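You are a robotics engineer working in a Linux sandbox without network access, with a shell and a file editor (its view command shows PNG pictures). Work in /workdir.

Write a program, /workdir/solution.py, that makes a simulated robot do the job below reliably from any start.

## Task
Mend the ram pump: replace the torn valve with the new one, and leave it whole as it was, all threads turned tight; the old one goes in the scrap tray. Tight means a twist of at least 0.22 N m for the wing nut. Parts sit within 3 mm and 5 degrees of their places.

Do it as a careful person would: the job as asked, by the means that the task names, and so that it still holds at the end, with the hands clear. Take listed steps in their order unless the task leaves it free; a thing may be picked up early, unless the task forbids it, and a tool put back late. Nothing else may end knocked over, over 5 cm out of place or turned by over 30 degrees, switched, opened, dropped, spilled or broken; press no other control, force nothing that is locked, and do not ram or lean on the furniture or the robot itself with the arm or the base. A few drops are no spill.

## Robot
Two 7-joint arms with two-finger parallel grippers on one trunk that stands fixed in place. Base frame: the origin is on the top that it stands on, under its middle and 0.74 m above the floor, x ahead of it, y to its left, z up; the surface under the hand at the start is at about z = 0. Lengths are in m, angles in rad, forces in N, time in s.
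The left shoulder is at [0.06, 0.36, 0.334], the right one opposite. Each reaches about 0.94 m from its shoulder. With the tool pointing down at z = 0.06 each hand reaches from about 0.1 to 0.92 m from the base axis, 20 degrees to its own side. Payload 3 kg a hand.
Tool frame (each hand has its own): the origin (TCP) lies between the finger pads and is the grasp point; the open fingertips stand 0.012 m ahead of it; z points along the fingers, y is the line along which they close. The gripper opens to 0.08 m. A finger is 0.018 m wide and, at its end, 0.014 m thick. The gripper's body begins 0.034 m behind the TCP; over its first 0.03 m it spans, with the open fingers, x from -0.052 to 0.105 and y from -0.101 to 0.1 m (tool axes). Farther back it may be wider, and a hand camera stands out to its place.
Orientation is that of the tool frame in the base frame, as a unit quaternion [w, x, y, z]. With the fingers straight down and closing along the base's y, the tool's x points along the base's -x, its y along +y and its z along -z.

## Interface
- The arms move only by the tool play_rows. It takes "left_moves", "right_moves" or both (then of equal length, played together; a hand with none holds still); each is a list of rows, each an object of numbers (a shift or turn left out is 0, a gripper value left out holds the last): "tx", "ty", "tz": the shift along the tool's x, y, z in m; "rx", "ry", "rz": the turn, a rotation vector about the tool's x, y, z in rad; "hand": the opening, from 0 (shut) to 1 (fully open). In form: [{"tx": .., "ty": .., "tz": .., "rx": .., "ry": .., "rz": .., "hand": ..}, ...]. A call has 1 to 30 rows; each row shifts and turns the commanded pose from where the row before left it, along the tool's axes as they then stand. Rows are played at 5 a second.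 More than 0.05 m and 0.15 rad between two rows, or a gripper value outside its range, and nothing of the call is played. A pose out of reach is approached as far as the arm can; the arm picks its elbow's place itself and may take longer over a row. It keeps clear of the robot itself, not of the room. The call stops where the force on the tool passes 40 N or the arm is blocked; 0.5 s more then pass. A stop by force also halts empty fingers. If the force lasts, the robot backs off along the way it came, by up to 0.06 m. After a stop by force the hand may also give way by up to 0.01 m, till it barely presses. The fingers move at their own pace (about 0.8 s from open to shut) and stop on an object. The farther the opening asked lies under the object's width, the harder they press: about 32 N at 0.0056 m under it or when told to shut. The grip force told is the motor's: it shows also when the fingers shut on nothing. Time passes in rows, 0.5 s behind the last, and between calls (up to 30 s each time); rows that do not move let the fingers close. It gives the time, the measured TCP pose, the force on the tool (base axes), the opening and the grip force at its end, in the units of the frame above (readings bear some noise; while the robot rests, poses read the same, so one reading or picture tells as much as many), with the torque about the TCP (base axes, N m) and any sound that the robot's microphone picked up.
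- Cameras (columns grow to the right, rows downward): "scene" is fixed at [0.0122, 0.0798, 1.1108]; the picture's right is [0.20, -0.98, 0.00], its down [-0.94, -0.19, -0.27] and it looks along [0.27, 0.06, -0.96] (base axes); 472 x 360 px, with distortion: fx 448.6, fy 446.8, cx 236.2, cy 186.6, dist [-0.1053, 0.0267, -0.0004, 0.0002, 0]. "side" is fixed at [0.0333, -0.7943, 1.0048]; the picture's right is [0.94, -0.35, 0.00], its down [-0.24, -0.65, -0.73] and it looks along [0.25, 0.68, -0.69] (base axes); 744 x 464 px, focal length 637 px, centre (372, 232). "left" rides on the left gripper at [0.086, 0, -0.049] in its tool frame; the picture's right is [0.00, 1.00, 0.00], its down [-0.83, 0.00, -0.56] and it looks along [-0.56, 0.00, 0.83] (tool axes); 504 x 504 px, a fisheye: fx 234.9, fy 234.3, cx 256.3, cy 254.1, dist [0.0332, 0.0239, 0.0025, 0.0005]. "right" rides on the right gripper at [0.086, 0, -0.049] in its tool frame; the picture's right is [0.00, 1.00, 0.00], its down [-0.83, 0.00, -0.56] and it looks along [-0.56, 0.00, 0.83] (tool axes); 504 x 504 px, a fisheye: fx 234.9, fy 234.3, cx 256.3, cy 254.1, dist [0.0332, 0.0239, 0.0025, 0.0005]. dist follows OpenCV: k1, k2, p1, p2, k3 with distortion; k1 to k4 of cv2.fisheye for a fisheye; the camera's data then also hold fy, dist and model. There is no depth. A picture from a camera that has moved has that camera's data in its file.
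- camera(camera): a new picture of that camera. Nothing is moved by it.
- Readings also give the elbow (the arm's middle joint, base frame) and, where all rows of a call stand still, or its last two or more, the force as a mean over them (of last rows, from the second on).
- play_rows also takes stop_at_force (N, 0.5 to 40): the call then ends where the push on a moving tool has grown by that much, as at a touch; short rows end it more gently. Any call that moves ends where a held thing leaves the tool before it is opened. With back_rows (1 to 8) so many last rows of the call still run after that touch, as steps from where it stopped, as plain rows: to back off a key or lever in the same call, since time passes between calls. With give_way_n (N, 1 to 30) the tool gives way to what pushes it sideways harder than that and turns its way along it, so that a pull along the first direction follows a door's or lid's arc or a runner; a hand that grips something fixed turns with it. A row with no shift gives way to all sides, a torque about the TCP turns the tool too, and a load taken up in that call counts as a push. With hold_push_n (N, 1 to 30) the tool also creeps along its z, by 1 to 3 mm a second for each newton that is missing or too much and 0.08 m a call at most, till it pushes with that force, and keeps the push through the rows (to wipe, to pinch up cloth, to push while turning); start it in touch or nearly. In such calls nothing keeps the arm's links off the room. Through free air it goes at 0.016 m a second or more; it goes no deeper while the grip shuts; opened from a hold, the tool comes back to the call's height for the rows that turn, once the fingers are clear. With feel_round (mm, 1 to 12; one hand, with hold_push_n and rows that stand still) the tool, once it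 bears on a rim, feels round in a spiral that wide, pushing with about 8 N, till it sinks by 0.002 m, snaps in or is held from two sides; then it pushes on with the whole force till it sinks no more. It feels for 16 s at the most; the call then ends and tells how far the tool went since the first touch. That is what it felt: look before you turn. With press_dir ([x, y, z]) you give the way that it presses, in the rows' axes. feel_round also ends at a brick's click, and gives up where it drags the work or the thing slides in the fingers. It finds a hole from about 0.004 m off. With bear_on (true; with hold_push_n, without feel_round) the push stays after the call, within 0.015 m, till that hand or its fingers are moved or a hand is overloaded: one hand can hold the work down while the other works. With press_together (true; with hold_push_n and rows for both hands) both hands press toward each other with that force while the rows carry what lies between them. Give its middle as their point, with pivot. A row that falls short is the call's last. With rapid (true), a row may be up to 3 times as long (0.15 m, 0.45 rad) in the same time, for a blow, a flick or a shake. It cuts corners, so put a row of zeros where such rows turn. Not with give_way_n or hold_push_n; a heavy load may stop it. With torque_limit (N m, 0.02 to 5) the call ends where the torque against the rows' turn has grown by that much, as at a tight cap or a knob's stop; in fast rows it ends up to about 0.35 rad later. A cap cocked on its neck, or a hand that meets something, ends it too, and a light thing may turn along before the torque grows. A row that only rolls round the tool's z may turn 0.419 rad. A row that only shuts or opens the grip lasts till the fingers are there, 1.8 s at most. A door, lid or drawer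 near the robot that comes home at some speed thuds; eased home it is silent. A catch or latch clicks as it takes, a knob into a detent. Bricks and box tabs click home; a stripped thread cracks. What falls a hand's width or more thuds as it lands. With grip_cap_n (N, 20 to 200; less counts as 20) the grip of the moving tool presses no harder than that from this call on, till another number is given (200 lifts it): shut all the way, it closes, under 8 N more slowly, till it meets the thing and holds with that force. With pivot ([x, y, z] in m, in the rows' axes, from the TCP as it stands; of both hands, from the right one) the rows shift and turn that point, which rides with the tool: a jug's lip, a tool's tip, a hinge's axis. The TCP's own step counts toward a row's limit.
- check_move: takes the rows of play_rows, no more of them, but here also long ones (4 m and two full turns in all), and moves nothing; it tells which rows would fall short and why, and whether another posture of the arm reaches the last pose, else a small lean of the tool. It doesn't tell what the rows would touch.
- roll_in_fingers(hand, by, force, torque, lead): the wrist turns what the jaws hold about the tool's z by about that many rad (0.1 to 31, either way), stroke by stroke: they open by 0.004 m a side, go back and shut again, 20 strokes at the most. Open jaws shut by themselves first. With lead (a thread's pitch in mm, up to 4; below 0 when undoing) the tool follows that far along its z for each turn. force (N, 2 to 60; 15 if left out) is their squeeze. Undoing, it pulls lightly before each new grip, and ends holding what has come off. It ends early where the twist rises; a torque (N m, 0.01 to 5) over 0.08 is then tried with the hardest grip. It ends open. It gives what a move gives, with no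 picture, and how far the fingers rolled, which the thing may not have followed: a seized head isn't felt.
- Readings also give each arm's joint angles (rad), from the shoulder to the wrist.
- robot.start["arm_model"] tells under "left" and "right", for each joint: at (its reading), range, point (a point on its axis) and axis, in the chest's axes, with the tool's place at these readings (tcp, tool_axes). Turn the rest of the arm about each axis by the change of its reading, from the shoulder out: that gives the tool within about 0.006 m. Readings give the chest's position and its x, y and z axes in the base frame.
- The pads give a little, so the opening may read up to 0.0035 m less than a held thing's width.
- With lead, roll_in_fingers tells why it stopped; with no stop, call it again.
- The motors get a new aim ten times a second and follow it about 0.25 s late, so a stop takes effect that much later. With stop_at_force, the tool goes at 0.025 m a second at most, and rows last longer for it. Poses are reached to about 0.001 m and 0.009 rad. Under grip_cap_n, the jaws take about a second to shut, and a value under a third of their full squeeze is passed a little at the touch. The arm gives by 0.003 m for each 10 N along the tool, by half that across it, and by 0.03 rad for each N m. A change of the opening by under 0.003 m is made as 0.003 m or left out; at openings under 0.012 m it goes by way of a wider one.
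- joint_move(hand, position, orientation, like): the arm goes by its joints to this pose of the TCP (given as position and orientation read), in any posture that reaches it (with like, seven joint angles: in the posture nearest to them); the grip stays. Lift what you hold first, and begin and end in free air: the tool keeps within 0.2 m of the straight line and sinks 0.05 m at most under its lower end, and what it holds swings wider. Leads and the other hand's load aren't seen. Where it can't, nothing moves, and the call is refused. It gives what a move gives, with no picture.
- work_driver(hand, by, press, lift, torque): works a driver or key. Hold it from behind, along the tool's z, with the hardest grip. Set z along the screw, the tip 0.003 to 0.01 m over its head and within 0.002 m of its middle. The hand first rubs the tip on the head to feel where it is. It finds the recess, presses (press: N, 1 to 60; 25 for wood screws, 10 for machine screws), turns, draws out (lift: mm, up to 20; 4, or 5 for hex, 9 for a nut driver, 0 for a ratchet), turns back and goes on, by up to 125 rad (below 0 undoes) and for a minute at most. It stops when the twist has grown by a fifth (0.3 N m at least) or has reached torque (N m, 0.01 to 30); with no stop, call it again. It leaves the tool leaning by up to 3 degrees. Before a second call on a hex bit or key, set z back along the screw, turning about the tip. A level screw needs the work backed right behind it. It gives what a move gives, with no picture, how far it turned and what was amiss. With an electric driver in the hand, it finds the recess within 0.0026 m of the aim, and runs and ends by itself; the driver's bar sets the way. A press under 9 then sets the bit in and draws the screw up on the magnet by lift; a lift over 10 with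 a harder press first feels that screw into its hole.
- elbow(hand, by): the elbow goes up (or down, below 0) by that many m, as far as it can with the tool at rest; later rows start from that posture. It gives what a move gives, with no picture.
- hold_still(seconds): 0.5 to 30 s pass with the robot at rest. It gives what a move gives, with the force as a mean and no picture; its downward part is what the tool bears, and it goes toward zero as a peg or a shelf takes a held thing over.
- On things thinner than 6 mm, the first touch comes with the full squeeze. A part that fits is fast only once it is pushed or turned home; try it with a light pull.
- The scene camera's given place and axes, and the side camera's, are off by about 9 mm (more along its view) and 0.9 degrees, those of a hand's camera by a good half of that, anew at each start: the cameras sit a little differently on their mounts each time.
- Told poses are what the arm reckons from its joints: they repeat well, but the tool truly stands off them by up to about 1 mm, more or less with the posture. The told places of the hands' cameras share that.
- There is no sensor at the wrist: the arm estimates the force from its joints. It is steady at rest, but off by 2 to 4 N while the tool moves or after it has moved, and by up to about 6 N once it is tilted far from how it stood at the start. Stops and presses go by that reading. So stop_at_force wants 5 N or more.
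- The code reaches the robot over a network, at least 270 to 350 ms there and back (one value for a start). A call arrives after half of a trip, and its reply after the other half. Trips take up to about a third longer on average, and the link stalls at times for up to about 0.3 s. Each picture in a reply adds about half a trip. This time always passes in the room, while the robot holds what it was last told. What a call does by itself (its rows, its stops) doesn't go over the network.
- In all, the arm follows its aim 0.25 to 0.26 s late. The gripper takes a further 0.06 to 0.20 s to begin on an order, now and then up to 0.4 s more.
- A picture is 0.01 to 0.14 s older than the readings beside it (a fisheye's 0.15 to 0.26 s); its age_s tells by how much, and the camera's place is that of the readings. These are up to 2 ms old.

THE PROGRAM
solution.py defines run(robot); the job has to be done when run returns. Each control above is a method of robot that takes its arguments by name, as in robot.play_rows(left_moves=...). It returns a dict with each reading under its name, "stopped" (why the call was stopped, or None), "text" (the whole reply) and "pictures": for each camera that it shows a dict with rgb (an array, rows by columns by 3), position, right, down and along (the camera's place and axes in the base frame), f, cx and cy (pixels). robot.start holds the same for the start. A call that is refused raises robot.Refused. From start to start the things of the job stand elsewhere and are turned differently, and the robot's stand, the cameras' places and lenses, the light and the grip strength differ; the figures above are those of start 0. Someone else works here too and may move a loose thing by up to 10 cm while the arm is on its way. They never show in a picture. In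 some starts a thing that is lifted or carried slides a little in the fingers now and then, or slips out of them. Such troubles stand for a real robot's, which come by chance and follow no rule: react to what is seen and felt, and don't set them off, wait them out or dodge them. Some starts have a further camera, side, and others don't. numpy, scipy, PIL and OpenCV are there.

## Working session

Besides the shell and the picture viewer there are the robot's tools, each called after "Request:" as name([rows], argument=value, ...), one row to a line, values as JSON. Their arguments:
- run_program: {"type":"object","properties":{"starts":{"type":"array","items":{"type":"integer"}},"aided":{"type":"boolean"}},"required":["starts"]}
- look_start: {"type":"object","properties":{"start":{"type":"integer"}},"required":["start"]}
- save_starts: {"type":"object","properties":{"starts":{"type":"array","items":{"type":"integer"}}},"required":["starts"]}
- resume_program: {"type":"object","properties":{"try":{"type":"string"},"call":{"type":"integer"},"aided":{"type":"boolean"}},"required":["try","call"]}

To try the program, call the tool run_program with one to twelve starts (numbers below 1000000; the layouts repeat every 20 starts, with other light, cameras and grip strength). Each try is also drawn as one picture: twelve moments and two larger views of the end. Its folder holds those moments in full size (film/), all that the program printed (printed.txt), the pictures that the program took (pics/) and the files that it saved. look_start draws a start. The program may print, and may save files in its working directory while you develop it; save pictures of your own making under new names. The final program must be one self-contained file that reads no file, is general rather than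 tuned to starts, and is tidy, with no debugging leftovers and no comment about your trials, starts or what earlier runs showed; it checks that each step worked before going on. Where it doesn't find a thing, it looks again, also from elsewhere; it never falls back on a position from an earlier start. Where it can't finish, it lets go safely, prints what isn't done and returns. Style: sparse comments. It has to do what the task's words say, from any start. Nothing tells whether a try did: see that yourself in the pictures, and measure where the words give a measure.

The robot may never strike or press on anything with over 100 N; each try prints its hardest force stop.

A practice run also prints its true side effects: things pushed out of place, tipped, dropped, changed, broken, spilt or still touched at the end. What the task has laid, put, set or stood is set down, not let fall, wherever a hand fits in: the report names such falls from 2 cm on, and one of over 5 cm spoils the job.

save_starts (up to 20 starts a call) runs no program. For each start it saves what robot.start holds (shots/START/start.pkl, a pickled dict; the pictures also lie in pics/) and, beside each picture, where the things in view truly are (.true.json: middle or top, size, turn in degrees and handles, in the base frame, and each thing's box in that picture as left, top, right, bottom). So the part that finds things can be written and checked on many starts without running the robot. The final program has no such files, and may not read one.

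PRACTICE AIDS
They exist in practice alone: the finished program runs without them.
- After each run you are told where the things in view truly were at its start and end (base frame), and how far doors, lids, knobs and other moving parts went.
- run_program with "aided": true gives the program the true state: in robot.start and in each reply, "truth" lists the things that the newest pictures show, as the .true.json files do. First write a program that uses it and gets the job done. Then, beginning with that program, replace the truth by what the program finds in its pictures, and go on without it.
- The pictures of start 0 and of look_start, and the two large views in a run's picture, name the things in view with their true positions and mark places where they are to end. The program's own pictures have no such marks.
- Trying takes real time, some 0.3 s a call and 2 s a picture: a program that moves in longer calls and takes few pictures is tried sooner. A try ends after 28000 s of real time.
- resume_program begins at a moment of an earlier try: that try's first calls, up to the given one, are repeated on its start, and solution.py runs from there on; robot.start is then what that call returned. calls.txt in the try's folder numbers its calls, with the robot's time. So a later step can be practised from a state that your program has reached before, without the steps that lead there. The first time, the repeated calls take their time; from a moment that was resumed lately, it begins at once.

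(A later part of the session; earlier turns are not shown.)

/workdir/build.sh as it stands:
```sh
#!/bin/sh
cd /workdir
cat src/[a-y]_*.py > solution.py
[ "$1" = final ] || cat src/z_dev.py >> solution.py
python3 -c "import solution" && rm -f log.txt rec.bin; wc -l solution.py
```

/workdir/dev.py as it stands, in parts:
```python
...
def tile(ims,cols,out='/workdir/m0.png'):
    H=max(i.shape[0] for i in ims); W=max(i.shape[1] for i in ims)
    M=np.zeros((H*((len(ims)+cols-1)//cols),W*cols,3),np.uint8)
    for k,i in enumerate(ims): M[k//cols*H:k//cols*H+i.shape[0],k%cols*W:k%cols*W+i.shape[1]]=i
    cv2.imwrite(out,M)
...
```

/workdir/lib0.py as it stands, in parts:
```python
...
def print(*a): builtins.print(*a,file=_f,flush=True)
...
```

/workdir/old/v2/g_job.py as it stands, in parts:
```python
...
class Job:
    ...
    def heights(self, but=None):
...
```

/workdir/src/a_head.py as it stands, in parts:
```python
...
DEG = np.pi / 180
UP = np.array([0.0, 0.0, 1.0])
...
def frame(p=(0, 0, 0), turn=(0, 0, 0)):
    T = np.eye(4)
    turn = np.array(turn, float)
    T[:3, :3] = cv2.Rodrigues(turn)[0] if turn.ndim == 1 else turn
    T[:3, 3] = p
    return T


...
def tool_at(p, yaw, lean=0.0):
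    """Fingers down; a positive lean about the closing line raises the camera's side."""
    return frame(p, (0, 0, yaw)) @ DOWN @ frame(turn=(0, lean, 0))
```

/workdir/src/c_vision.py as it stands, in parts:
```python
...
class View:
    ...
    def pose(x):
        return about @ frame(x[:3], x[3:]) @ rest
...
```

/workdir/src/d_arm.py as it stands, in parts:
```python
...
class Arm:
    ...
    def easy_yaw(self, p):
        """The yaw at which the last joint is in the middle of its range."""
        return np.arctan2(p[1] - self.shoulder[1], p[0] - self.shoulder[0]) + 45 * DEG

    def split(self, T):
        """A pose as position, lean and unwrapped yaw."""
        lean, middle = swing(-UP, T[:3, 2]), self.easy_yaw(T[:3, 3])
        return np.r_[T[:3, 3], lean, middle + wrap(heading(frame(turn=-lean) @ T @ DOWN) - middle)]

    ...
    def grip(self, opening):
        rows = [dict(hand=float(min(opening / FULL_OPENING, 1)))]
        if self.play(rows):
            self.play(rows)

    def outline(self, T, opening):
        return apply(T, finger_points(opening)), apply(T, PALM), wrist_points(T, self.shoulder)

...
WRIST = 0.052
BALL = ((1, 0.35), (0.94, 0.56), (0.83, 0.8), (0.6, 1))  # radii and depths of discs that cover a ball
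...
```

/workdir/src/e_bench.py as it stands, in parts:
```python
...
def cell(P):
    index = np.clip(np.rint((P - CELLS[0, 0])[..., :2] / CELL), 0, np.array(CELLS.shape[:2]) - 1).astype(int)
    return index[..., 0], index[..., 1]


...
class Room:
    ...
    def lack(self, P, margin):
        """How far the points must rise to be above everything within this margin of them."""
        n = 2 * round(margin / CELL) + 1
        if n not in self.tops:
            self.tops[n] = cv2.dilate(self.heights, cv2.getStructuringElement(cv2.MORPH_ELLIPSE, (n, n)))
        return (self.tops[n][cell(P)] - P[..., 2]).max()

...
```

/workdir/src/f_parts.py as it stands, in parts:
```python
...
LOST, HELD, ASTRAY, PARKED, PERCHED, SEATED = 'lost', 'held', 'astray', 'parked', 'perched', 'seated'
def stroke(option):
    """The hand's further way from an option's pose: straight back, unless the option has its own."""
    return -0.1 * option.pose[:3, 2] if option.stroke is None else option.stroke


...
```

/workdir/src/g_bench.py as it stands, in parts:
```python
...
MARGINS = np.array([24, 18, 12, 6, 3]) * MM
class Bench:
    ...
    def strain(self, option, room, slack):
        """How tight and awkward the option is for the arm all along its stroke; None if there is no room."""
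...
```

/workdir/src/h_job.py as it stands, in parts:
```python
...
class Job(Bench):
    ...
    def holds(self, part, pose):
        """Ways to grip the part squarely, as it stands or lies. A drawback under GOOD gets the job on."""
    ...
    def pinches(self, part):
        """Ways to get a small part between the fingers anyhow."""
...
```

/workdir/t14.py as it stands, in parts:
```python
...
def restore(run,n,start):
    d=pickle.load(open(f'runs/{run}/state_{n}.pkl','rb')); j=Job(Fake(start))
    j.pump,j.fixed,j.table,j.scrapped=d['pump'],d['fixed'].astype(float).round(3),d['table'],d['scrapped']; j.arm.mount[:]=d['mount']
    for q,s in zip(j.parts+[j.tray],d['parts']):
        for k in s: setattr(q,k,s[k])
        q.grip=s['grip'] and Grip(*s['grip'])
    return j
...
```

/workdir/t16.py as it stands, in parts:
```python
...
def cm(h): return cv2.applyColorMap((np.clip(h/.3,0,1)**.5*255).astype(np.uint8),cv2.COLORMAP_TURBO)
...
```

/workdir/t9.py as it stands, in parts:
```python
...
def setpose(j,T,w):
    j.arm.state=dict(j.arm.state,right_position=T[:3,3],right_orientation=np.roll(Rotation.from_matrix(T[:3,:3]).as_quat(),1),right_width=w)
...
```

Request:
run_program(starts=[324,325,326,327,328,329,330,331,332,333,334,335])

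```text
start 324: the program ran to its end; ended at 1880 s after 1291 calls; force stops 0; side effects: none; picture: runs/053_start324/film.png
truly, at the start (base frame, m): new valve middle [0.206, 0.055, 0.011], turned -102.0 degrees; air dome middle [0.32, 0.07, 0.132], turned -90.0 degrees; yoke bar middle [0.32, 0.07, 0.187], turned -90.0 degrees; wing nut middle [0.32, 0.125, 0.202], turned -90.0 degrees; wing nut middle [0.32, 0.015, 0.202], turned -90.0 degrees; ram scrap top [0.116, -0.146, 0.004], turned -34.0 degrees; leaflet middle [0.607, 0.356, 0.133], turned -96.0 degrees
truly, at the end (base frame, m): new valve middle [0.32, 0.069, 0.081], turned -59.0 degrees; air dome middle [0.32, 0.07, 0.132], turned -92.0 degrees; yoke bar middle [0.321, 0.071, 0.187], turned -90.0 degrees; wing nut middle [0.32, 0.125, 0.202], turned 64.0 degrees; wing nut middle [0.32, 0.015, 0.202], turned -115.0 degrees; torn valve middle [0.114, -0.15, 0.015], turned -97.0 degrees; ram scrap top [0.116, -0.146, 0.004], turned -34.0 degrees; tin oiler middle [0.45, -0.13, 0.088], turned -86.0 degrees
Trying again: a move was stopped: stopped in row 24 (right hand): the held thing left the tool; the commanded pose is now the measured one
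Trying again: the air dome has slid in the fingers
Trying again: the yoke is not where it should be
Trying again: a move was stopped: stopped in row 3 (right hand): the held thing left the tool; the commanded pose is now the measured one
The pump is mended.

start 325: the program ran to its end; ended at 1556 s after 1111 calls; force stops 0; side effects: none; picture: runs/053_start325/film.png
truly, at the start (base frame, m): new valve middle [0.215, -0.079, 0.011], turned -25.0 degrees; air dome middle [0.32, 0.02, 0.132], turned -90.0 degrees; yoke bar middle [0.32, 0.02, 0.187], turned -90.0 degrees; wing nut middle [0.32, 0.075, 0.202], turned -90.0 degrees; wing nut middle [0.32, -0.035, 0.202], turned -90.0 degrees; ram scrap top [0.249, -0.242, 0.004], turned -114.0 degrees; leaflet middle [0.623, 0.213, 0.133], turned -88.0 degrees; tin oiler middle [0.45, -0.18, 0.088], turned -86.0 degrees
truly, at the end (base frame, m): new valve middle [0.32, 0.02, 0.081], turned 2.0 degrees; air dome middle [0.32, 0.021, 0.132], turned -90.0 degrees; yoke bar middle [0.32, 0.021, 0.187], turned -90.0 degrees; wing nut middle [0.32, 0.075, 0.202], turned 71.0 degrees; wing nut middle [0.32, -0.035, 0.202], turned -131.0 degrees; torn valve middle [0.249, -0.247, 0.015], turned -63.0 degrees; ram scrap top [0.249, -0.242, 0.004], turned -114.0 degrees; tin oiler middle [0.45, -0.18, 0.088], turned -86.0 degrees; scrap tray middle [0.249, -0.242, 0.014], turned -114.0 degrees; leaflet middle [0.623, 0.213, 0.133], turned -88.0 degrees
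Trying again: a move was stopped: stopped in row 28 (right hand): the held thing left the tool; the commanded pose is now the measured one
The pump is mended.

start 326: the program ran to its end; ended at 1243 s after 854 calls; force stops 0; side effects: none; picture: runs/053_start326/film.png
truly, at the start (base frame, m): new valve middle [0.285, -0.195, 0.011], turned -20.0 degrees; air dome middle [0.37, 0.12, 0.132], turned -90.0 degrees; yoke bar middle [0.37, 0.12, 0.187], turned -90.0 degrees; wing nut middle [0.37, 0.175, 0.202], turned -90.0 degrees; wing nut middle [0.37, 0.065, 0.202], turned -90.0 degrees; ram scrap top [0.431, -0.223, 0.004], turned -118.0 degrees; tin oiler middle [0.5, -0.08, 0.088], turned -86.0 degrees; leaflet middle [0.641, 0.446, 0.133], turned -100.0 degrees
truly, at the end (base frame, m): new valve middle [0.37, 0.12, 0.081], turned -42.0 degrees; air dome middle [0.37, 0.12, 0.132], turned -89.0 degrees; yoke bar middle [0.37, 0.12, 0.187], turned -90.0 degrees; wing nut middle [0.44, -0.101, 0.011], turned 151.0 degrees; wing nut middle [0.37, 0.065, 0.203], turned 99.0 degrees; torn valve middle [0.43, -0.224, 0.015], turned -40.0 degrees; ram scrap top [0.431, -0.223, 0.004], turned -118.0 degrees; tin oiler middle [0.5, -0.08, 0.088], turned -86.0 degrees; scrap tray middle [0.431, -0.223, 0.014], turned -118.0 degrees
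Trying again: the fingers missed the wing nut
Giving up: the hand cannot get at the wing nut
Not done: the wing nut is not in its place
Not done: the wing nuts are not tightened

start 327: the program ran to its end; ended at 1588 s after 1101 calls; force stops 0; side effects: none; picture: runs/053_start327/film.png
truly, at the start (base frame, m): new valve middle [0.2, -0.044, 0.011], turned 165.0 degrees; air dome middle [0.27, 0.22, 0.132], turned -90.0 degrees; yoke bar middle [0.27, 0.22, 0.187], turned -90.0 degrees; wing nut middle [0.27, 0.275, 0.202], turned -90.0 degrees; wing nut middle [0.27, 0.165, 0.202], turned -90.0 degrees; ram scrap top [0.354, -0.147, 0.004], turned -68.0 degrees; leaflet middle [0.49, 0.451, 0.133], turned -104.0 degrees; tin oiler middle [0.4, 0.02, 0.088], turned -86.0 degrees
truly, at the end (base frame, m): new valve middle [0.27, 0.219, 0.081], turned 116.0 degrees; air dome middle [0.27, 0.22, 0.132], turned -91.0 degrees; yoke bar middle [0.27, 0.221, 0.187], turned -90.0 degrees; wing nut middle [0.27, 0.275, 0.202], turned -97.0 degrees; wing nut middle [0.27, 0.165, 0.202], turned 65.0 degrees; torn valve middle [0.355, -0.145, 0.015], turned -84.0 degrees; ram scrap top [0.354, -0.147, 0.004], turned -68.0 degrees; tin oiler middle [0.4, 0.02, 0.088], turned -86.0 degrees; leaflet middle [0.49, 0.451, 0.133], turned -104.0 degrees
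Trying again: a move was stopped: stopped in row 19 (right hand): the held thing left the tool; the commanded pose is now the measured one
Trying again: the wing nut is not where it should be
The pump is mended.

start 328: the program ran to its end; ended at 1679 s after 1194 calls; force stops 0; side effects: none; picture: runs/053_start328/film.png
truly, at the start (base frame, m): new valve middle [0.241, 0.016, 0.011], turned -52.0 degrees; air dome middle [0.37, 0.12, 0.132], turned -90.0 degrees; yoke bar middle [0.37, 0.12, 0.187], turned -90.0 degrees; wing nut middle [0.37, 0.175, 0.202], turned -90.0 degrees; wing nut middle [0.37, 0.065, 0.202], turned -90.0 degrees; ram scrap top [0.127, -0.091, 0.004], turned -11.0 degrees; leaflet middle [0.62, 0.287, 0.133], turned -99.0 degrees; tin oiler middle [0.5, -0.08, 0.088], turned -86.0 degrees
truly, at the end (base frame, m): new valve middle [0.37, 0.121, 0.081], turned -44.0 degrees; air dome middle [0.37, 0.12, 0.132], turned -91.0 degrees; yoke bar middle [0.37, 0.119, 0.187], turned -90.0 degrees; wing nut middle [0.37, 0.175, 0.202], turned -118.0 degrees; wing nut middle [0.37, 0.065, 0.202], turned -115.0 degrees; torn valve middle [0.129, -0.091, 0.015], turned 67.0 degrees; ram scrap top [0.127, -0.091, 0.004], turned -11.0 degrees; tin oiler middle [0.5, -0.08, 0.088], turned -86.0 degrees; leaflet middle [0.62, 0.287, 0.133], turned -99.0 degrees
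Trying again: a move was stopped: stopped in row 9 (right hand): the held thing left the tool; the commanded pose is now the measured one
Trying again: the air dome is not where it should be
Trying again: the fingers missed the wing nut
The pump is mended.

start 329: the program ran to its end; ended at 1638 s after 1157 calls; force stops 0; side effects: none; picture: runs/053_start329/film.png
truly, at the start (base frame, m): new valve middle [0.401, -0.044, 0.011], turned -125.0 degrees; air dome middle [0.27, 0.07, 0.132], turned -90.0 degrees; yoke bar middle [0.27, 0.07, 0.187], turned -90.0 degrees; wing nut middle [0.27, 0.125, 0.202], turned -90.0 degrees; wing nut middle [0.27, 0.015, 0.202], turned -90.0 degrees; ram scrap top [0.2, -0.259, 0.004], turned -121.0 degrees; leaflet middle [0.454, 0.436, 0.133], turned -93.0 degrees
truly, at the end (base frame, m): new valve middle [0.269, 0.07, 0.081], turned -111.0 degrees; air dome middle [0.27, 0.071, 0.132], turned -133.0 degrees; yoke bar middle [0.27, 0.071, 0.187], turned -90.0 degrees; wing nut middle [0.27, 0.125, 0.202], turned -93.0 degrees; wing nut middle [0.27, 0.015, 0.202], turned -130.0 degrees; torn valve middle [0.212, -0.241, 0.015], turned -92.0 degrees; ram scrap top [0.2, -0.259, 0.004], turned -121.0 degrees; tin oiler middle [0.4, -0.13, 0.088], turned -86.0 degrees
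Trying again: a move was stopped: stopped in row 4 (right hand): the held thing left the tool; the commanded pose is now the measured one
The pump is mended.

start 330: the program ran to its end; ended at 1357 s after 975 calls; force stops 1, the hardest at 40 N; side effects: none; picture: runs/053_start330/film.png
truly, at the start (base frame, m): new valve middle [0.107, 0.118, 0.011], turned -169.0 degrees; air dome middle [0.27, 0.12, 0.132], turned -90.0 degrees; yoke bar middle [0.27, 0.12, 0.187], turned -90.0 degrees; wing nut middle [0.27, 0.175, 0.202], turned -90.0 degrees; wing nut middle [0.27, 0.065, 0.202], turned -90.0 degrees; ram scrap top [0.262, -0.15, 0.004], turned -61.0 degrees; leaflet middle [0.472, 0.393, 0.133], turned -78.0 degrees
truly, at the end (base frame, m): new valve middle [0.271, 0.12, 0.081], turned 14.0 degrees; air dome middle [0.27, 0.12, 0.132], turned -90.0 degrees; yoke bar middle [0.27, 0.12, 0.187], turned -90.0 degrees; wing nut middle [0.27, 0.175, 0.202], turned -116.0 degrees; wing nut middle [0.27, 0.065, 0.202], turned -112.0 degrees; torn valve middle [0.263, -0.149, 0.015], turned -25.0 degrees; ram scrap top [0.262, -0.15, 0.004], turned -61.0 degrees; tin oiler middle [0.4, -0.08, 0.088], turned -86.0 degrees; leaflet middle [0.472, 0.393, 0.133], turned -78.0 degrees; scrap tray middle [0.262, -0.15, 0.014], turned -61.0 degrees
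The pump is mended.

start 331: the program ran to its end; ended at 1417 s after 996 calls; force stops 0; side effects: none; picture: runs/053_start331/film.png
truly, at the start (base frame, m): new valve middle [0.474, 0.162, 0.011], turned 88.0 degrees; air dome middle [0.37, 0.17, 0.132], turned -90.0 degrees; yoke bar middle [0.37, 0.17, 0.187], turned -90.0 degrees; wing nut middle [0.37, 0.225, 0.202], turned -90.0 degrees; wing nut middle [0.37, 0.115, 0.202], turned -90.0 degrees; ram scrap top [0.118, 0.106, 0.004], turned 74.0 degrees; leaflet middle [0.597, 0.481, 0.133], turned -96.0 degrees; tin oiler middle [0.5, -0.03, 0.088], turned -86.0 degrees
truly, at the end (base frame, m): new valve middle [0.37, 0.169, 0.081], turned -50.0 degrees; air dome middle [0.37, 0.169, 0.132], turned -89.0 degrees; yoke bar middle [0.37, 0.17, 0.187], turned -90.0 degrees; wing nut middle [0.37, 0.225, 0.203], turned -90.0 degrees; wing nut middle [0.37, 0.115, 0.202], turned -144.0 degrees; torn valve middle [0.119, 0.106, 0.015], turned 38.0 degrees; ram scrap top [0.118, 0.106, 0.004], turned 74.0 degrees; tin oiler middle [0.5, -0.03, 0.088], turned -86.0 degrees; scrap tray middle [0.118, 0.106, 0.014], turned 74.0 degrees
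The pump is mended.

start 332: the program ran to its end; ended at 1599 s after 1090 calls; force stops 0; side effects: none; picture: runs/053_start332/film.png
truly, at the start (base frame, m): new valve middle [0.363, -0.119, 0.011], turned -154.0 degrees; air dome middle [0.32, 0.07, 0.132], turned -90.0 degrees; yoke bar middle [0.32, 0.07, 0.187], turned -90.0 degrees; wing nut middle [0.32, 0.125, 0.202], turned -90.0 degrees; wing nut middle [0.32, 0.015, 0.202], turned -90.0 degrees; ram scrap top [0.176, 0.053, 0.004], turned 3.0 degrees; leaflet middle [0.5, 0.339, 0.133], turned -86.0 degrees
truly, at the end (base frame, m): new valve middle [0.32, 0.069, 0.081], turned -76.0 degrees; air dome middle [0.32, 0.069, 0.132], turned -91.0 degrees; yoke bar middle [0.32, 0.07, 0.187], turned -90.0 degrees; wing nut middle [0.32, 0.125, 0.202], turned -121.0 degrees; wing nut middle [0.32, 0.015, 0.202], turned 62.0 degrees; torn valve middle [0.178, 0.054, 0.015], turned -94.0 degrees; ram scrap top [0.176, 0.053, 0.004], turned 3.0 degrees; scrap tray middle [0.176, 0.053, 0.014], turned 3.0 degrees; tin oiler middle [0.45, -0.13, 0.088], turned -86.0 degrees; leaflet middle [0.5, 0.339, 0.133], turned -86.0 degrees
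Trying again: a move was stopped: stopped in row 27 (right hand): the held thing left the tool; the commanded pose is now the measured one
The pump is mended.

start 333: the program ran to its end; ended at 1127 s after 782 calls; force stops 0; side effects: none; picture: runs/053_start333/film.png
truly, at the start (base frame, m): new valve middle [0.132, -0.074, 0.011], turned 72.0 degrees; air dome middle [0.27, 0.12, 0.132], turned -90.0 degrees; yoke bar middle [0.27, 0.12, 0.187], turned -90.0 degrees; wing nut middle [0.27, 0.175, 0.202], turned -90.0 degrees; wing nut middle [0.27, 0.065, 0.202], turned -90.0 degrees; ram scrap top [0.307, -0.225, 0.004], turned -97.0 degrees; leaflet middle [0.482, 0.517, 0.133], turned -106.0 degrees
truly, at the end (base frame, m): air dome middle [0.269, 0.121, 0.132], turned -90.0 degrees; yoke bar middle [0.27, 0.12, 0.187], turned -90.0 degrees; wing nut middle [0.681, 0.157, 0.011], turned -46.0 degrees; wing nut middle [0.27, 0.065, 0.203], turned 109.0 degrees; torn valve middle [0.307, -0.227, 0.015], turned -114.0 degrees; ram scrap top [0.307, -0.225, 0.004], turned -97.0 degrees; tin oiler middle [0.4, -0.08, 0.088], turned -86.0 degrees; leaflet middle [0.482, 0.517, 0.133], turned -106.0 degrees
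Trying again: the fingers missed the wing nut
Giving up: the hand cannot get at the wing nut
Not done: the wing nut is not in its place
Not done: the wing nuts are not tightened

start 334: the program ran to its end; ended at 1546 s after 1053 calls; force stops 0; side effects: none; picture: runs/053_start334/film.png
truly, at the start (base frame, m): new valve middle [0.338, -0.036, 0.011], turned -54.0 degrees; air dome middle [0.32, 0.17, 0.132], turned -90.0 degrees; yoke bar middle [0.32, 0.17, 0.187], turned -90.0 degrees; wing nut middle [0.32, 0.225, 0.202], turned -90.0 degrees; wing nut middle [0.32, 0.115, 0.202], turned -90.0 degrees; ram scrap top [0.422, -0.184, 0.004], turned -63.0 degrees; leaflet middle [0.536, 0.391, 0.133], turned -101.0 degrees; tin oiler middle [0.45, -0.03, 0.088], turned -86.0 degrees
truly, at the end (base frame, m): new valve middle [0.32, 0.169, 0.081], turned 32.0 degrees; air dome middle [0.32, 0.17, 0.132], turned -92.0 degrees; yoke bar middle [0.32, 0.17, 0.187], turned -90.0 degrees; wing nut middle [0.32, 0.225, 0.202], turned -107.0 degrees; wing nut middle [0.32, 0.115, 0.202], turned -131.0 degrees; torn valve middle [0.424, -0.185, 0.015], turned -84.0 degrees; ram scrap top [0.422, -0.184, 0.004], turned -63.0 degrees; tin oiler middle [0.45, -0.03, 0.088], turned -86.0 degrees; leaflet middle [0.536, 0.391, 0.133], turned -101.0 degrees
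Trying again: a move was stopped: stopped in row 1 (right hand): the held thing left the tool; the commanded pose is now the measured one
Trying again: the air dome has slid in the fingers
The pump is mended.

start 335: the program ran to its end; ended at 1349 s after 948 calls; force stops 0; side effects: none; picture: runs/053_start335/film.png
truly, at the start (base frame, m): new valve middle [0.308, -0.049, 0.011], turned 90.0 degrees; air dome middle [0.37, 0.17, 0.132], turned -90.0 degrees; yoke bar middle [0.37, 0.17, 0.187], turned -90.0 degrees; wing nut middle [0.37, 0.225, 0.202], turned -90.0 degrees; wing nut middle [0.37, 0.115, 0.202], turned -90.0 degrees; ram scrap top [0.446, -0.199, 0.004], turned -95.0 degrees; leaflet middle [0.582, 0.529, 0.133], turned -93.0 degrees; tin oiler middle [0.5, -0.03, 0.088], turned -86.0 degrees
truly, at the end (base frame, m): new valve middle [0.37, 0.17, 0.081], turned 56.0 degrees; air dome middle [0.37, 0.17, 0.132], turned -90.0 degrees; yoke bar middle [0.371, 0.169, 0.187], turned -90.0 degrees; wing nut middle [0.37, 0.225, 0.202], turned -127.0 degrees; wing nut middle [0.37, 0.115, 0.202], turned -107.0 degrees; torn valve middle [0.447, -0.2, 0.015], turned -115.0 degrees; ram scrap top [0.446, -0.199, 0.004], turned -95.0 degrees; tin oiler middle [0.5, -0.03, 0.088], turned -86.0 degrees
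The pump is mended.
```

View /workdir/runs/053_start326/film.png

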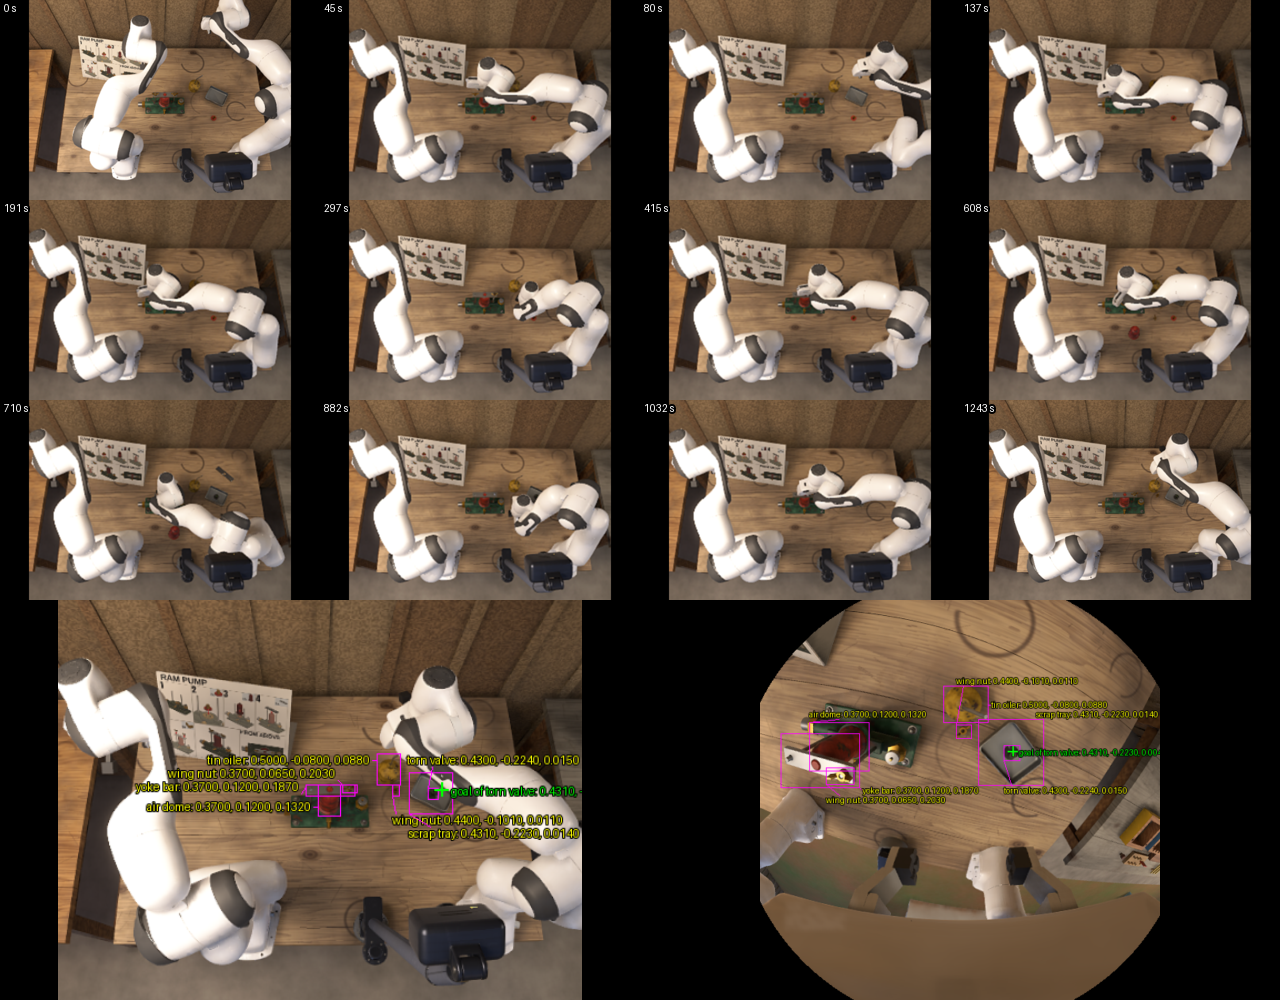

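View /workdir/runs/053_start333/film.png

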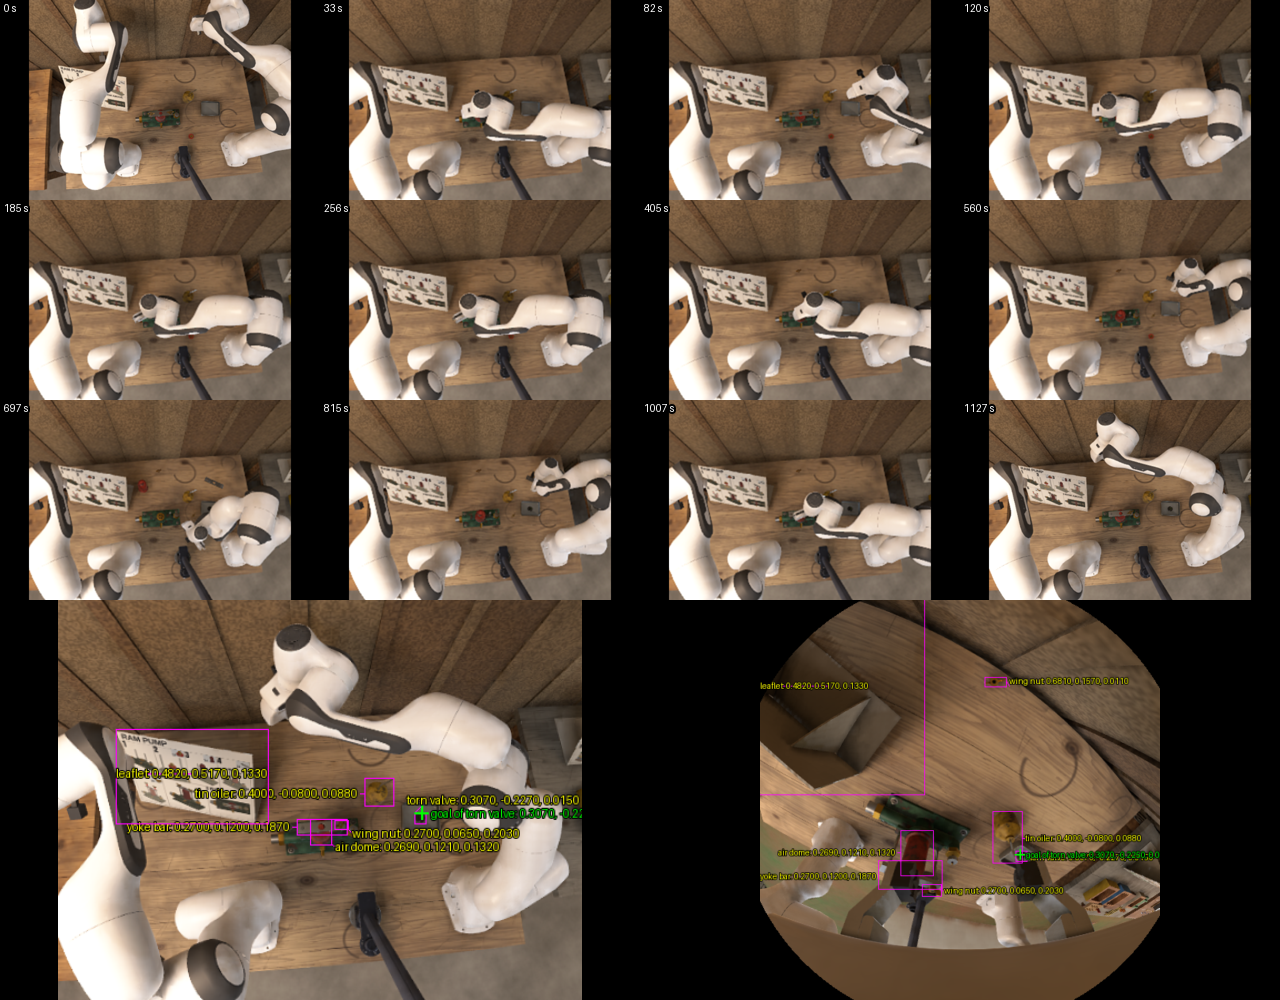

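```bash
cd /workdir && cat dev.py t14.py t54.py sm.py ed.py then.py; ls runs/053_start326/pics | tail -30 | tr '\n' ' '; ls runs/053_start333/pics | tail -30 | tr '\n' ' '
```

```text
import glob,pickle,sys,time
src=''.join(open(f).read() for f in sorted(glob.glob('/workdir/src/[a-y]_*.py')))
exec(compile(src,'main','exec'))
np.set_printoptions(precision=2,suppress=True,linewidth=200)
def load(run,mount=None):
    mount=MOUNT.copy() if mount is None else mount;out={}
    for r in pickle.load(open(f'/workdir/runs/{run}/rec.pkl','rb')):
        r['cam']['rgb']=cv2.imdecode(r['png'],1); v=View(r['cam'],r['read']['right_width'],mount); v.truth=r['truth'];v.read=r['read'];v.rgb=r['cam']['rgb'];out[r['tag']]=v
    return out
def truths(V): return {t['name']:t for v in V.values() for t in v.truth}
def pos(t): return np.array(t.get('centre',t.get('top')))
def draw(v,items,c,hw=(60,45),sc=3,gain=1.3):
    u=v.project(np.array(c,float)).astype(int);x,y=np.clip(u-hw,0,504-2*np.array(hw));w,h=2*hw[0],2*hw[1]
    im=cv2.resize(np.clip(v.rgb[y:y+h,x:x+w,::-1]*gain,0,255).astype(np.uint8),None,fx=sc,fy=sc,interpolation=cv2.INTER_CUBIC)
    for sh,T,bl in items:
        for p in (v.contour(sh,T,bl)[1]-[x,y]+0.5)*sc-0.5:
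            if 0<=p[0]<im.shape[1]-1 and 0<=p[1]<im.shape[0]-1: im[int(p[1]):int(p[1])+1+(sc>2),int(p[0]):int(p[0])+1+(sc>2)]=(255,255,0)
    return im
def tile(ims,cols,out='/workdir/m0.png'):
    H=max(i.shape[0] for i in ims); W=max(i.shape[1] for i in ims)
    M=np.zeros((H*((len(ims)+cols-1)//cols),W*cols,3),np.uint8)
    for k,i in enumerate(ims): M[k//cols*H:k//cols*H+i.shape[0],k%cols*W:k%cols*W+i.shape[1]]=i
    cv2.imwrite(out,M)
def recs(run,shared=None):
    """views of a harness run, in order"""
    import os
    f=open(f'/workdir/runs/{run}/rec.bin','rb');R=[]
    while True:
        try:R.append(pickle.load(f))
        except EOFError:break
    files=[p for p in sorted(glob.glob(f'/workdir/runs/{run}/pics/*_right.png'),key=lambda p:int(os.path.basename(p).split('_')[0])) if not os.path.basename(p).startswith('000')]
    files=files[-len(R):]
    return list(zip(R,files))
def view_of(rf,mount=None):
    r,f=rf;r['cam']['rgb']=cv2.imread(f)[...,::-1].copy()
    v=View(r['cam'],tool_of(r),r['width'],r['mount'] if mount is None else mount);v.truth=r['truth'];v.rgb=r['cam']['rgb'];v.rec=r;return v
def tool_of(r):
    p=r['cam']; R=Rotation.from_matrix(np.array([p[k] for k in ('right','down','along')]).T@MOUNT[:3,:3].T).as_matrix()
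    return frame(p['position']-R@(r['lever'] if r.get('lever') is not None else MOUNT[:3,3]),R)
from t9 import *
def restore(run,n,start):
    d=pickle.load(open(f'runs/{run}/state_{n}.pkl','rb')); j=Job(Fake(start))
    j.pump,j.fixed,j.table,j.scrapped=d['pump'],d['fixed'].astype(float).round(3),d['table'],d['scrapped']; j.arm.mount[:]=d['mount']
    for q,s in zip(j.parts+[j.tray],d['parts']):
        for k in s: setattr(q,k,s[k])
        q.grip=s['grip'] and Grip(*s['grip'])
    return j
if __name__=='__main__':
    j=restore('020_start3',206,3); v=view_of([r for r in recs('020_start3') if r[0]['n']==206][0]); setpose(j,v.tool,v.width)
    print(j.arm.split(v.tool)*np.r_[1e3,1e3,1e3,[1/DEG]*4])
    for T in j.route(tool_at((.6447,-.1502,.0445),30*DEG),j.room())[:16]: print(j.arm.split(T)[[0,1,2,6]]*[1e3,1e3,1e3,1/DEG],end=' ')
from t16 import *
run=sys.argv[1]
R=recs(run); k=[i for i,r in enumerate(R) if 'take_stock' not in r[0]['stack']][0]
V=[view_of(r,R[k][0]['mount']) for r in R[:k]]
n=min(int(f.split('_')[-1][:-4]) for f in glob.glob(f'runs/{run}/state_*'))
j=restore(run,n,0)
ims=[cm(carve(V))[::-1,::-1],cm(j.fixed)[::-1,::-1]]
for v in (V[0],V[3]):
    ims.append(v.rgb[:400,60:450,::-1])
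    m=np.dstack([v.tints['grey'],v.tints['wood'],v.tints['brass']])*255
    ims.append(m[:400,60:450].astype(np.uint8))
tile(ims,3)
for b,h in j.standing(V): print(CELLS[b].mean(0)*1e3,b.sum(),h*1e3)
import sys,glob,re
run=sys.argv[1]; pat=sys.argv[2] if len(sys.argv)>2 else r'!!|INJECTED|END|STOPPED|Error|hunt .*(astray|perched|seated)'
for d in sorted(glob.glob(f'runs/{run}_start*'),key=lambda d:int(d.split('start')[1])):
    L=open(d+'/log.txt').read().split('\n'); print('==',d.split('_')[1],open(d+'/printed.txt').read().strip().split('\n')[-1][:100])
    for l in L:
        if re.search(pat,l) and 'injected' not in l and not (re.search(r'hunt (\(|None)',l) and int(l.split()[0])<75 and len(sys.argv)<3):
            l=re.sub(r'stopped in row \d+ \(right hand\): |; the commanded pose is now the measured one|a move was stopped: |\(the readings are from.*?\|','',l); print(re.sub(' +',' ',l)[:170])
def sub(f,a,b,n=1):
    f='/workdir/src/'+f; s=open(f).read(); assert a in s,(f,a); open(f,'w').write(s.replace(a,b,n))
def between(f,a,b,new):
    f='/workdir/src/'+f; s=open(f).read(); i=s.index(a); j=s.index(b,i) if b else len(s); open(f,'w').write(s[:i]+new+s[j:])
part=self.fresh; arm=self.arm; seen=[]
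def acc(o): seen.append(o); return False
self.choose([*self.holds(part,part.pose),*self.pinches(part)],part,60,acc)
_log('here',arm.split(arm.pose)*np.r_[1e3,1e3,1e3,[1/DEG]*4])
rb=arm.robot; room=self.room(part)
for o in seen[:8]:
    _log('OPT',arm.split(o.pose)*np.r_[1e3,1e3,1e3,[1/DEG]*4],o.drawback)
def reaches(*goals):
    rows = arm.rows(arm.path(arm.pose, goals[:-3:1 + len(goals) // 22] + goals[-3:], 0.4, 1))
    r=rb.check_move(right_moves=rows[:30]); _log(len(rows),str({k:v for k,v in r.items() if k!='pictures' and k!='truth'})[:500])
    P=arm.pose
    _log([tuple(np.round(arm.split(g)[[0,1,2,6]]*[1e3,1e3,1e3,1/DEG]).astype(int).tolist()) for g in goals[:-3:1 + len(goals) // 22] + goals[-3:]])
    return False
arm.reaches=reaches
for o in seen[:2]: self.route(o.pose,room,o.pose@frame((0,0,-.1)))
raise _Stop()
856_right.json 856_right.png 860_right.json 860_right.png 864_right.json 864_right.png 869_right.json 869_right.png 872_right.json 872_right.png 875_right.json 875_right.png 878_right.json 878_right.png 882_right.json 882_right.png 886_right.json 886_right.png 890_right.json 890_right.png 894_right.json 894_right.png 899_right.json 899_right.png 903_right.json 903_right.png 908_right.json 908_right.png 912_right.json 912_right.png 771_right.json 771_right.png 779_right.json 779_right.png 782_right.json 782_right.png 793_right.json 793_right.png 798_right.json 798_right.png 802_right.json 802_right.png 806_right.json 806_right.png 810_right.json 810_right.png 814_right.json 814_right.png 818_right.json 818_right.png 822_right.json 822_right.png 826_right.json 826_right.png 830_right.json 830_right.png 834_right.json 834_right.png 838_right.json 838_right.png 
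```

```bash
cd /workdir && mkdir -p old/v6 && cp src/*.py old/v6/ && ./build.sh && cat cfg.json && cat t9.py t16.py | head -70
```

```text
1761 solution.py
{"troubles":20,"last":120}
from dev import *
np.set_printoptions(precision=0,suppress=True,linewidth=220)
class Fake:
    def __init__(s,n): s.start=pickle.load(open(f'shots/{n}/start.pkl','rb'))
    def check_move(s,**k): assert len(k['right_moves'])<=30; return {}
def setpose(j,T,w):
    j.arm.state=dict(j.arm.state,right_position=T[:3,3],right_orientation=np.roll(Rotation.from_matrix(T[:3,:3]).as_quat(),1),right_width=w)
def job(run,n):
    R=recs(run); k=[i for i,r in enumerate(R) if 'take_stock' not in r[0]['stack']][0]; m=R[k][0]['mount']; V=[view_of(r,m) for r in R[:k]]
    j=Job(Fake(n)); p=R[k][0]['pump']; sc=[match(V[:9],CASTING,T,[(PUMP,T)],blur=1)[0] for T in (p,p@spin(np.pi))]
    p=(p,p@spin(np.pi))[int(np.argmax(sc))]; print(run,np.round(np.array(sc)*100),round(heading(p)/DEG),end=' ')
    j.find_pump=lambda:(setattr(j,'pump',p),V[:9])[1]
    def hunt(part,views):
        part.pose=R[k][0]['tray'] if part is j.tray else R[k][0]['parts'][5][1]; part.state=ASTRAY
        import itertools as it
        print('rank',[i for i,q in enumerate(it.islice(j.leads(part,views),2)) if apart(q,part.pose[:3,3])<.02] if 0 else '',end='')
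        return V[9:] if part is j.tray else []
    j.hunt=hunt; j.take_stock(); return j
if __name__=='__main__':
  ims=[]
  for n in (1,2,3,4,6,9,10,11):
    j=job('019_start%d'%n,n); ways=[]; t0=time.time()
    for part in (*j.nuts[::-1],j.yoke,j.dome,j.torn):
        part.grip=part.grips[0]; T=tool_at(apply(part.pose,part.grip.height*UP),j.pump_yaw(part)); part.held=inv(T)@part.pose; part.state=HELD
        setpose(j,shifted(T,(part.lead+.012+(.0075 if part in j.nuts else 0))*UP),part.grip.span)
        if part is j.torn: opts=[Option(T,part.grip,4*abs(x)) for x in (0,-.025,.025) for T in j.stances(part,apply(j.tray.pose,(x,0,.004)))]
        else: opts=[Option(T,part.grip,6*tilt(T@part.held)+c) for pl,c in j.parking(part,T[:3,3]) for T in j.stances(part,pl)]
        g=j.choose(opts,part).pose; r=j.route(shifted(g,.03*UP),j.room()); ways.append(np.array([T[:3,3] for T in r]))
        print(round(norm(j.arm.split(g)[3:6])/DEG),'z%d'%(ways[-1][:,2].max()*1e3),end=', ')
        part.pose=g@part.held;part.held=None;part.state=PARKED
    o=j.choose([*j.holds(j.fresh),*j.pinches(j.fresh)],j.fresh); print('fresh',o and round(o.drawback,1),'%.0fs'%(time.time()-t0))
    im=cv2.applyColorMap((np.clip(j.room().heights/.3,0,1)**.5*255).astype(np.uint8),cv2.COLORMAP_TURBO)
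    for w in ways: cv2.polylines(im,[np.stack(cell(w)[::-1],1).astype(np.int32)],False,(255,255,255))
    ims.append(im[::-1,::-1])
  tile(ims,4)
from t14 import *
import sys
def stock(run,n=13):
    R=recs(run); V=[view_of(r,R[9][0]['mount']) for r in R[:n]]; j=Job(Fake(0)); j.pump=R[9][0]['pump']; j.table=j.pump[2,3]
    T={t['name']:t for v in V for t in v.truth}
    return j,V,T
def cm(h): return cv2.applyColorMap((np.clip(h/.3,0,1)**.5*255).astype(np.uint8),cv2.COLORMAP_TURBO)
if __name__=='__main__':
  ims=[]
  for n in (0,6,10,11,9,4):
    j,V,T=stock('023_start%d'%n); j.chart(V[:9])
    for h in (carve(V[:9]),j.fixed):
        im=cm(h)
        for k in ('ram scrap','scrap tray','tin oiler','leaflet'):
            if k in T: cv2.drawMarker(im,tuple(int(c) for c in cell(pos(T[k]))[::-1]),(255,255,255),0,8)
        ims.append(im[::-1,::-1])
  tile(ims,4)
```

Request:
run_program(starts=[326,333], aided=true)

```text
start 326: the program ran to its end; ended at 1579 s after 1125 calls; force stops 0; side effects: none; picture: runs/054_start326/film.png
truly, at the start (base frame, m): new valve middle [0.285, -0.195, 0.011], turned -20.0 degrees; air dome middle [0.37, 0.12, 0.132], turned -90.0 degrees; yoke bar middle [0.37, 0.12, 0.187], turned -90.0 degrees; wing nut middle [0.37, 0.175, 0.202], turned -90.0 degrees; wing nut middle [0.37, 0.065, 0.202], turned -90.0 degrees; ram scrap top [0.431, -0.223, 0.004], turned -118.0 degrees; tin oiler middle [0.5, -0.08, 0.088], turned -86.0 degrees; leaflet middle [0.641, 0.446, 0.133], turned -100.0 degrees
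truly, at the end (base frame, m): new valve middle [0.371, 0.12, 0.081], turned 10.0 degrees; air dome middle [0.37, 0.12, 0.132], turned -132.0 degrees; yoke bar middle [0.37, 0.12, 0.187], turned -90.0 degrees; wing nut middle [0.37, 0.175, 0.202], turned -102.0 degrees; wing nut middle [0.37, 0.065, 0.202], turned -132.0 degrees; torn valve middle [0.432, -0.222, 0.015], turned -39.0 degrees; ram scrap top [0.431, -0.223, 0.004], turned -118.0 degrees; tin oiler middle [0.5, -0.08, 0.088], turned -86.0 degrees

start 333: the program ran to its end; ended at 1549 s after 1073 calls; force stops 1, the hardest at 40 N; side effects: none; picture: runs/054_start333/film.png
truly, at the start (base frame, m): new valve middle [0.132, -0.074, 0.011], turned 72.0 degrees; air dome middle [0.27, 0.12, 0.132], turned -90.0 degrees; yoke bar middle [0.27, 0.12, 0.187], turned -90.0 degrees; wing nut middle [0.27, 0.175, 0.202], turned -90.0 degrees; wing nut middle [0.27, 0.065, 0.202], turned -90.0 degrees; ram scrap top [0.307, -0.225, 0.004], turned -97.0 degrees; leaflet middle [0.482, 0.517, 0.133], turned -106.0 degrees
truly, at the end (base frame, m): air dome middle [0.271, 0.121, 0.132], turned -110.0 degrees; yoke bar middle [0.27, 0.121, 0.187], turned -90.0 degrees; wing nut middle [0.27, 0.175, 0.202], turned -119.0 degrees; wing nut middle [0.27, 0.065, 0.202], turned 87.0 degrees; torn valve middle [0.308, -0.226, 0.015], turned -111.0 degrees; ram scrap top [0.307, -0.225, 0.004], turned -97.0 degrees; tin oiler middle [0.4, -0.08, 0.088], turned -86.0 degrees; leaflet middle [0.486, 0.52, 0.133], turned -105.0 degrees
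```

```bash
cd /workdir && python sm.py 054; cat > t60.py <<'EOF'
from t16 import *
def last(run):
    return sorted(int(f.split('_')[-1][:-4]) for f in glob.glob(f'runs/{run}/state_*'))
ims=[]
for run,s,p,yaw in (('054_start326',6,(.44,-.101),151),('054_start333',13,(.681,.157),-46)):
    j=restore(run,last(run)[-1],s); nut=j.nuts[0]; nut.pose=frame((*p,j.table),yaw*DEG*UP); nut.state=ASTRAY
    setpose(j,tool_at((*p,.25),60*DEG),.056)
    room=j.room(nut)
    print(run,'back',j.back*1e3,'height at nut',room.heights[cell(nut.pose[:3,3])]*1e3)
    opts=[*j.holds(nut,nut.pose),*j.pinches(nut)]
    ok=[(j.strain(o,room,0),o) for o in opts]; print(len(opts),sum(c is not None for c,o in ok))
    rows=[]
    for o in opts:
        steps=np.array([0,.15,.4,.7,1])[:,None,None]*stroke(o); f,pa,w=[P+steps for P in j.arm.outline(o.pose,o.grip.opening)]
        m=MARGINS[-1]; x=j.arm.split(o.pose)
        rows.append((room.lack(f,m/2),room.lack(pa,m)+m/2,max(room.lack(w,r*(WRIST+m))+d*(WRIST+m) for r,d in BALL),x[6]/DEG/1e3,norm(x[3:6])/DEG/1e3,(x[6]-j.arm.easy_yaw(x[:3]))/DEG/1e3))
    rows=np.array(rows)*1e3; print(rows[np.argsort(rows[:,:3].max(1))[:8]])
    im=cm(room.heights); cv2.drawMarker(im,tuple(int(c) for c in cell(nut.pose[:3,3])[::-1]),(255,255,255),0,8); ims.append(cv2.resize(im[::-1,::-1],None,fx=1.6,fy=1.6,interpolation=0))
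tile(ims,2)
EOF
python t60.py
```

```text
== start326 
 473 680 !! TROUBLE in pick_up : the arm fell short of its way | q0.84 tool (284.8 -195.0 119.3 y-105 t179.8) w 0.0362 [ 145 -49 -112 303 -96 55 -4]
 491 702 hunt (284.8 -195.2 -0.2 y0 t0.0) astray TRUE-est [0.2 0.2 0.3] tilt 0/0
 495 713 !! UNWIND [ 43 -56 11 228 6 142 51] None
 539 776 !! UNWIND [ 42 -56 12 229 6 141 51] None
 549 788 !! TROUBLE in confirm : the air dome is not where it should be | q0.31 tool (178.4 59.5 137.0 y-60 t180.0) w 0.0799 [ 93 4 35 261 -3 48 -76]
 599 850 hunt (126.3 71.5 -0.2 y2 t0.0) astray TRUE-est [-0.3 -0.5 0.2] tilt 0/0
1125 1579 END cpu 44
== start333 
 336 494 !! TROUBLE in park : the held thing left the tool | q0.70 tool (270.4 -99.7 171.2 y-121 t179.9) w 0.0008 [ 23 -43 77 289 52 63 -49]
 356 518 hunt (269.1 -93.8 -0.0 y166 t0.0) astray TRUE-est [-0.1 -0.2 0.5] tilt 0/0
 386 566 !! TROUBLE in confirm : the wing nut is not where it should be | q0.29 tool (390.0 -389.6 63.2 y-135 t179.5) w 0.0456 [-87 13 64 289 -51 17 -51]
 404 589 hunt (389.7 -389.8 -0.0 y13 t0.0) astray TRUE-est [ 0.3 -0.2 0.5] tilt 0/0
 408 601 !! UNWIND [ 42 -56 12 228 6 141 52] None
 559 817 !! TROUBLE in confirm : the air dome is not where it should be | q0.28 tool (494.6 225.0 137.9 y-75 t179.8) w 0.0801 [ 69 80 31 141 -27 96 -75]
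 563 825 !! TROUBLE in hunt : the force on the tool passed its limit at 40 N q0.28 tool (496.0 225.2 228.4 y25 t179.8) w 0.0801 [ 48 77 63 134 -46 117 -241]
 570 836 !! MOVED leaflet [482. 517. 133.] [486. 520. 133.]
 596 873 hunt (473.2 136.5 -0.0 y1 t0.0) astray TRUE-est [-0.2 -0.5 0. ] tilt 0/0
 988 1436 !! UNWIND [ 41 -56 12 228 7 141 51] None
1073 1548 END cpu 50
054_start326 back 800.2414620602138 height at nut -0.24951848
350 0
[[  4.  80.  -3. 195.  52. 116.]
 [  9.  85.   2. 195.  52. 116.]
 [ -5.  87. -12. 225.  52. 146.]
 [  4.  87.  -3. 210.  52. 131.]
 [ -6.  87.  -3. 180.  52. 101.]
 [  9.  91.   1. 210.  52. 131.]
 [ -1.  91.   2. 180.  52. 101.]
 [ -1.  91.  -7. 225.  52. 146.]]
054_start333 back 699.9905086652304 height at nut -0.023137012
350 0
[[  -6.  903.   64.  180.   52.   95.]
 [  -1.  908.   69.  180.   52.   95.]
 [  -6.  918. -109.    0.   24.  -85.]
 [  -6.  918.   -9.  180.   42.   95.]
 [  -6.  922. -135.    0.   15.  -85.]
 [  -1.  923. -104.    0.   24.  -85.]
 [  -1.  923.   -4.  180.   42.   95.]
 [  -1.  927. -131.    0.   15.  -85.]]
```

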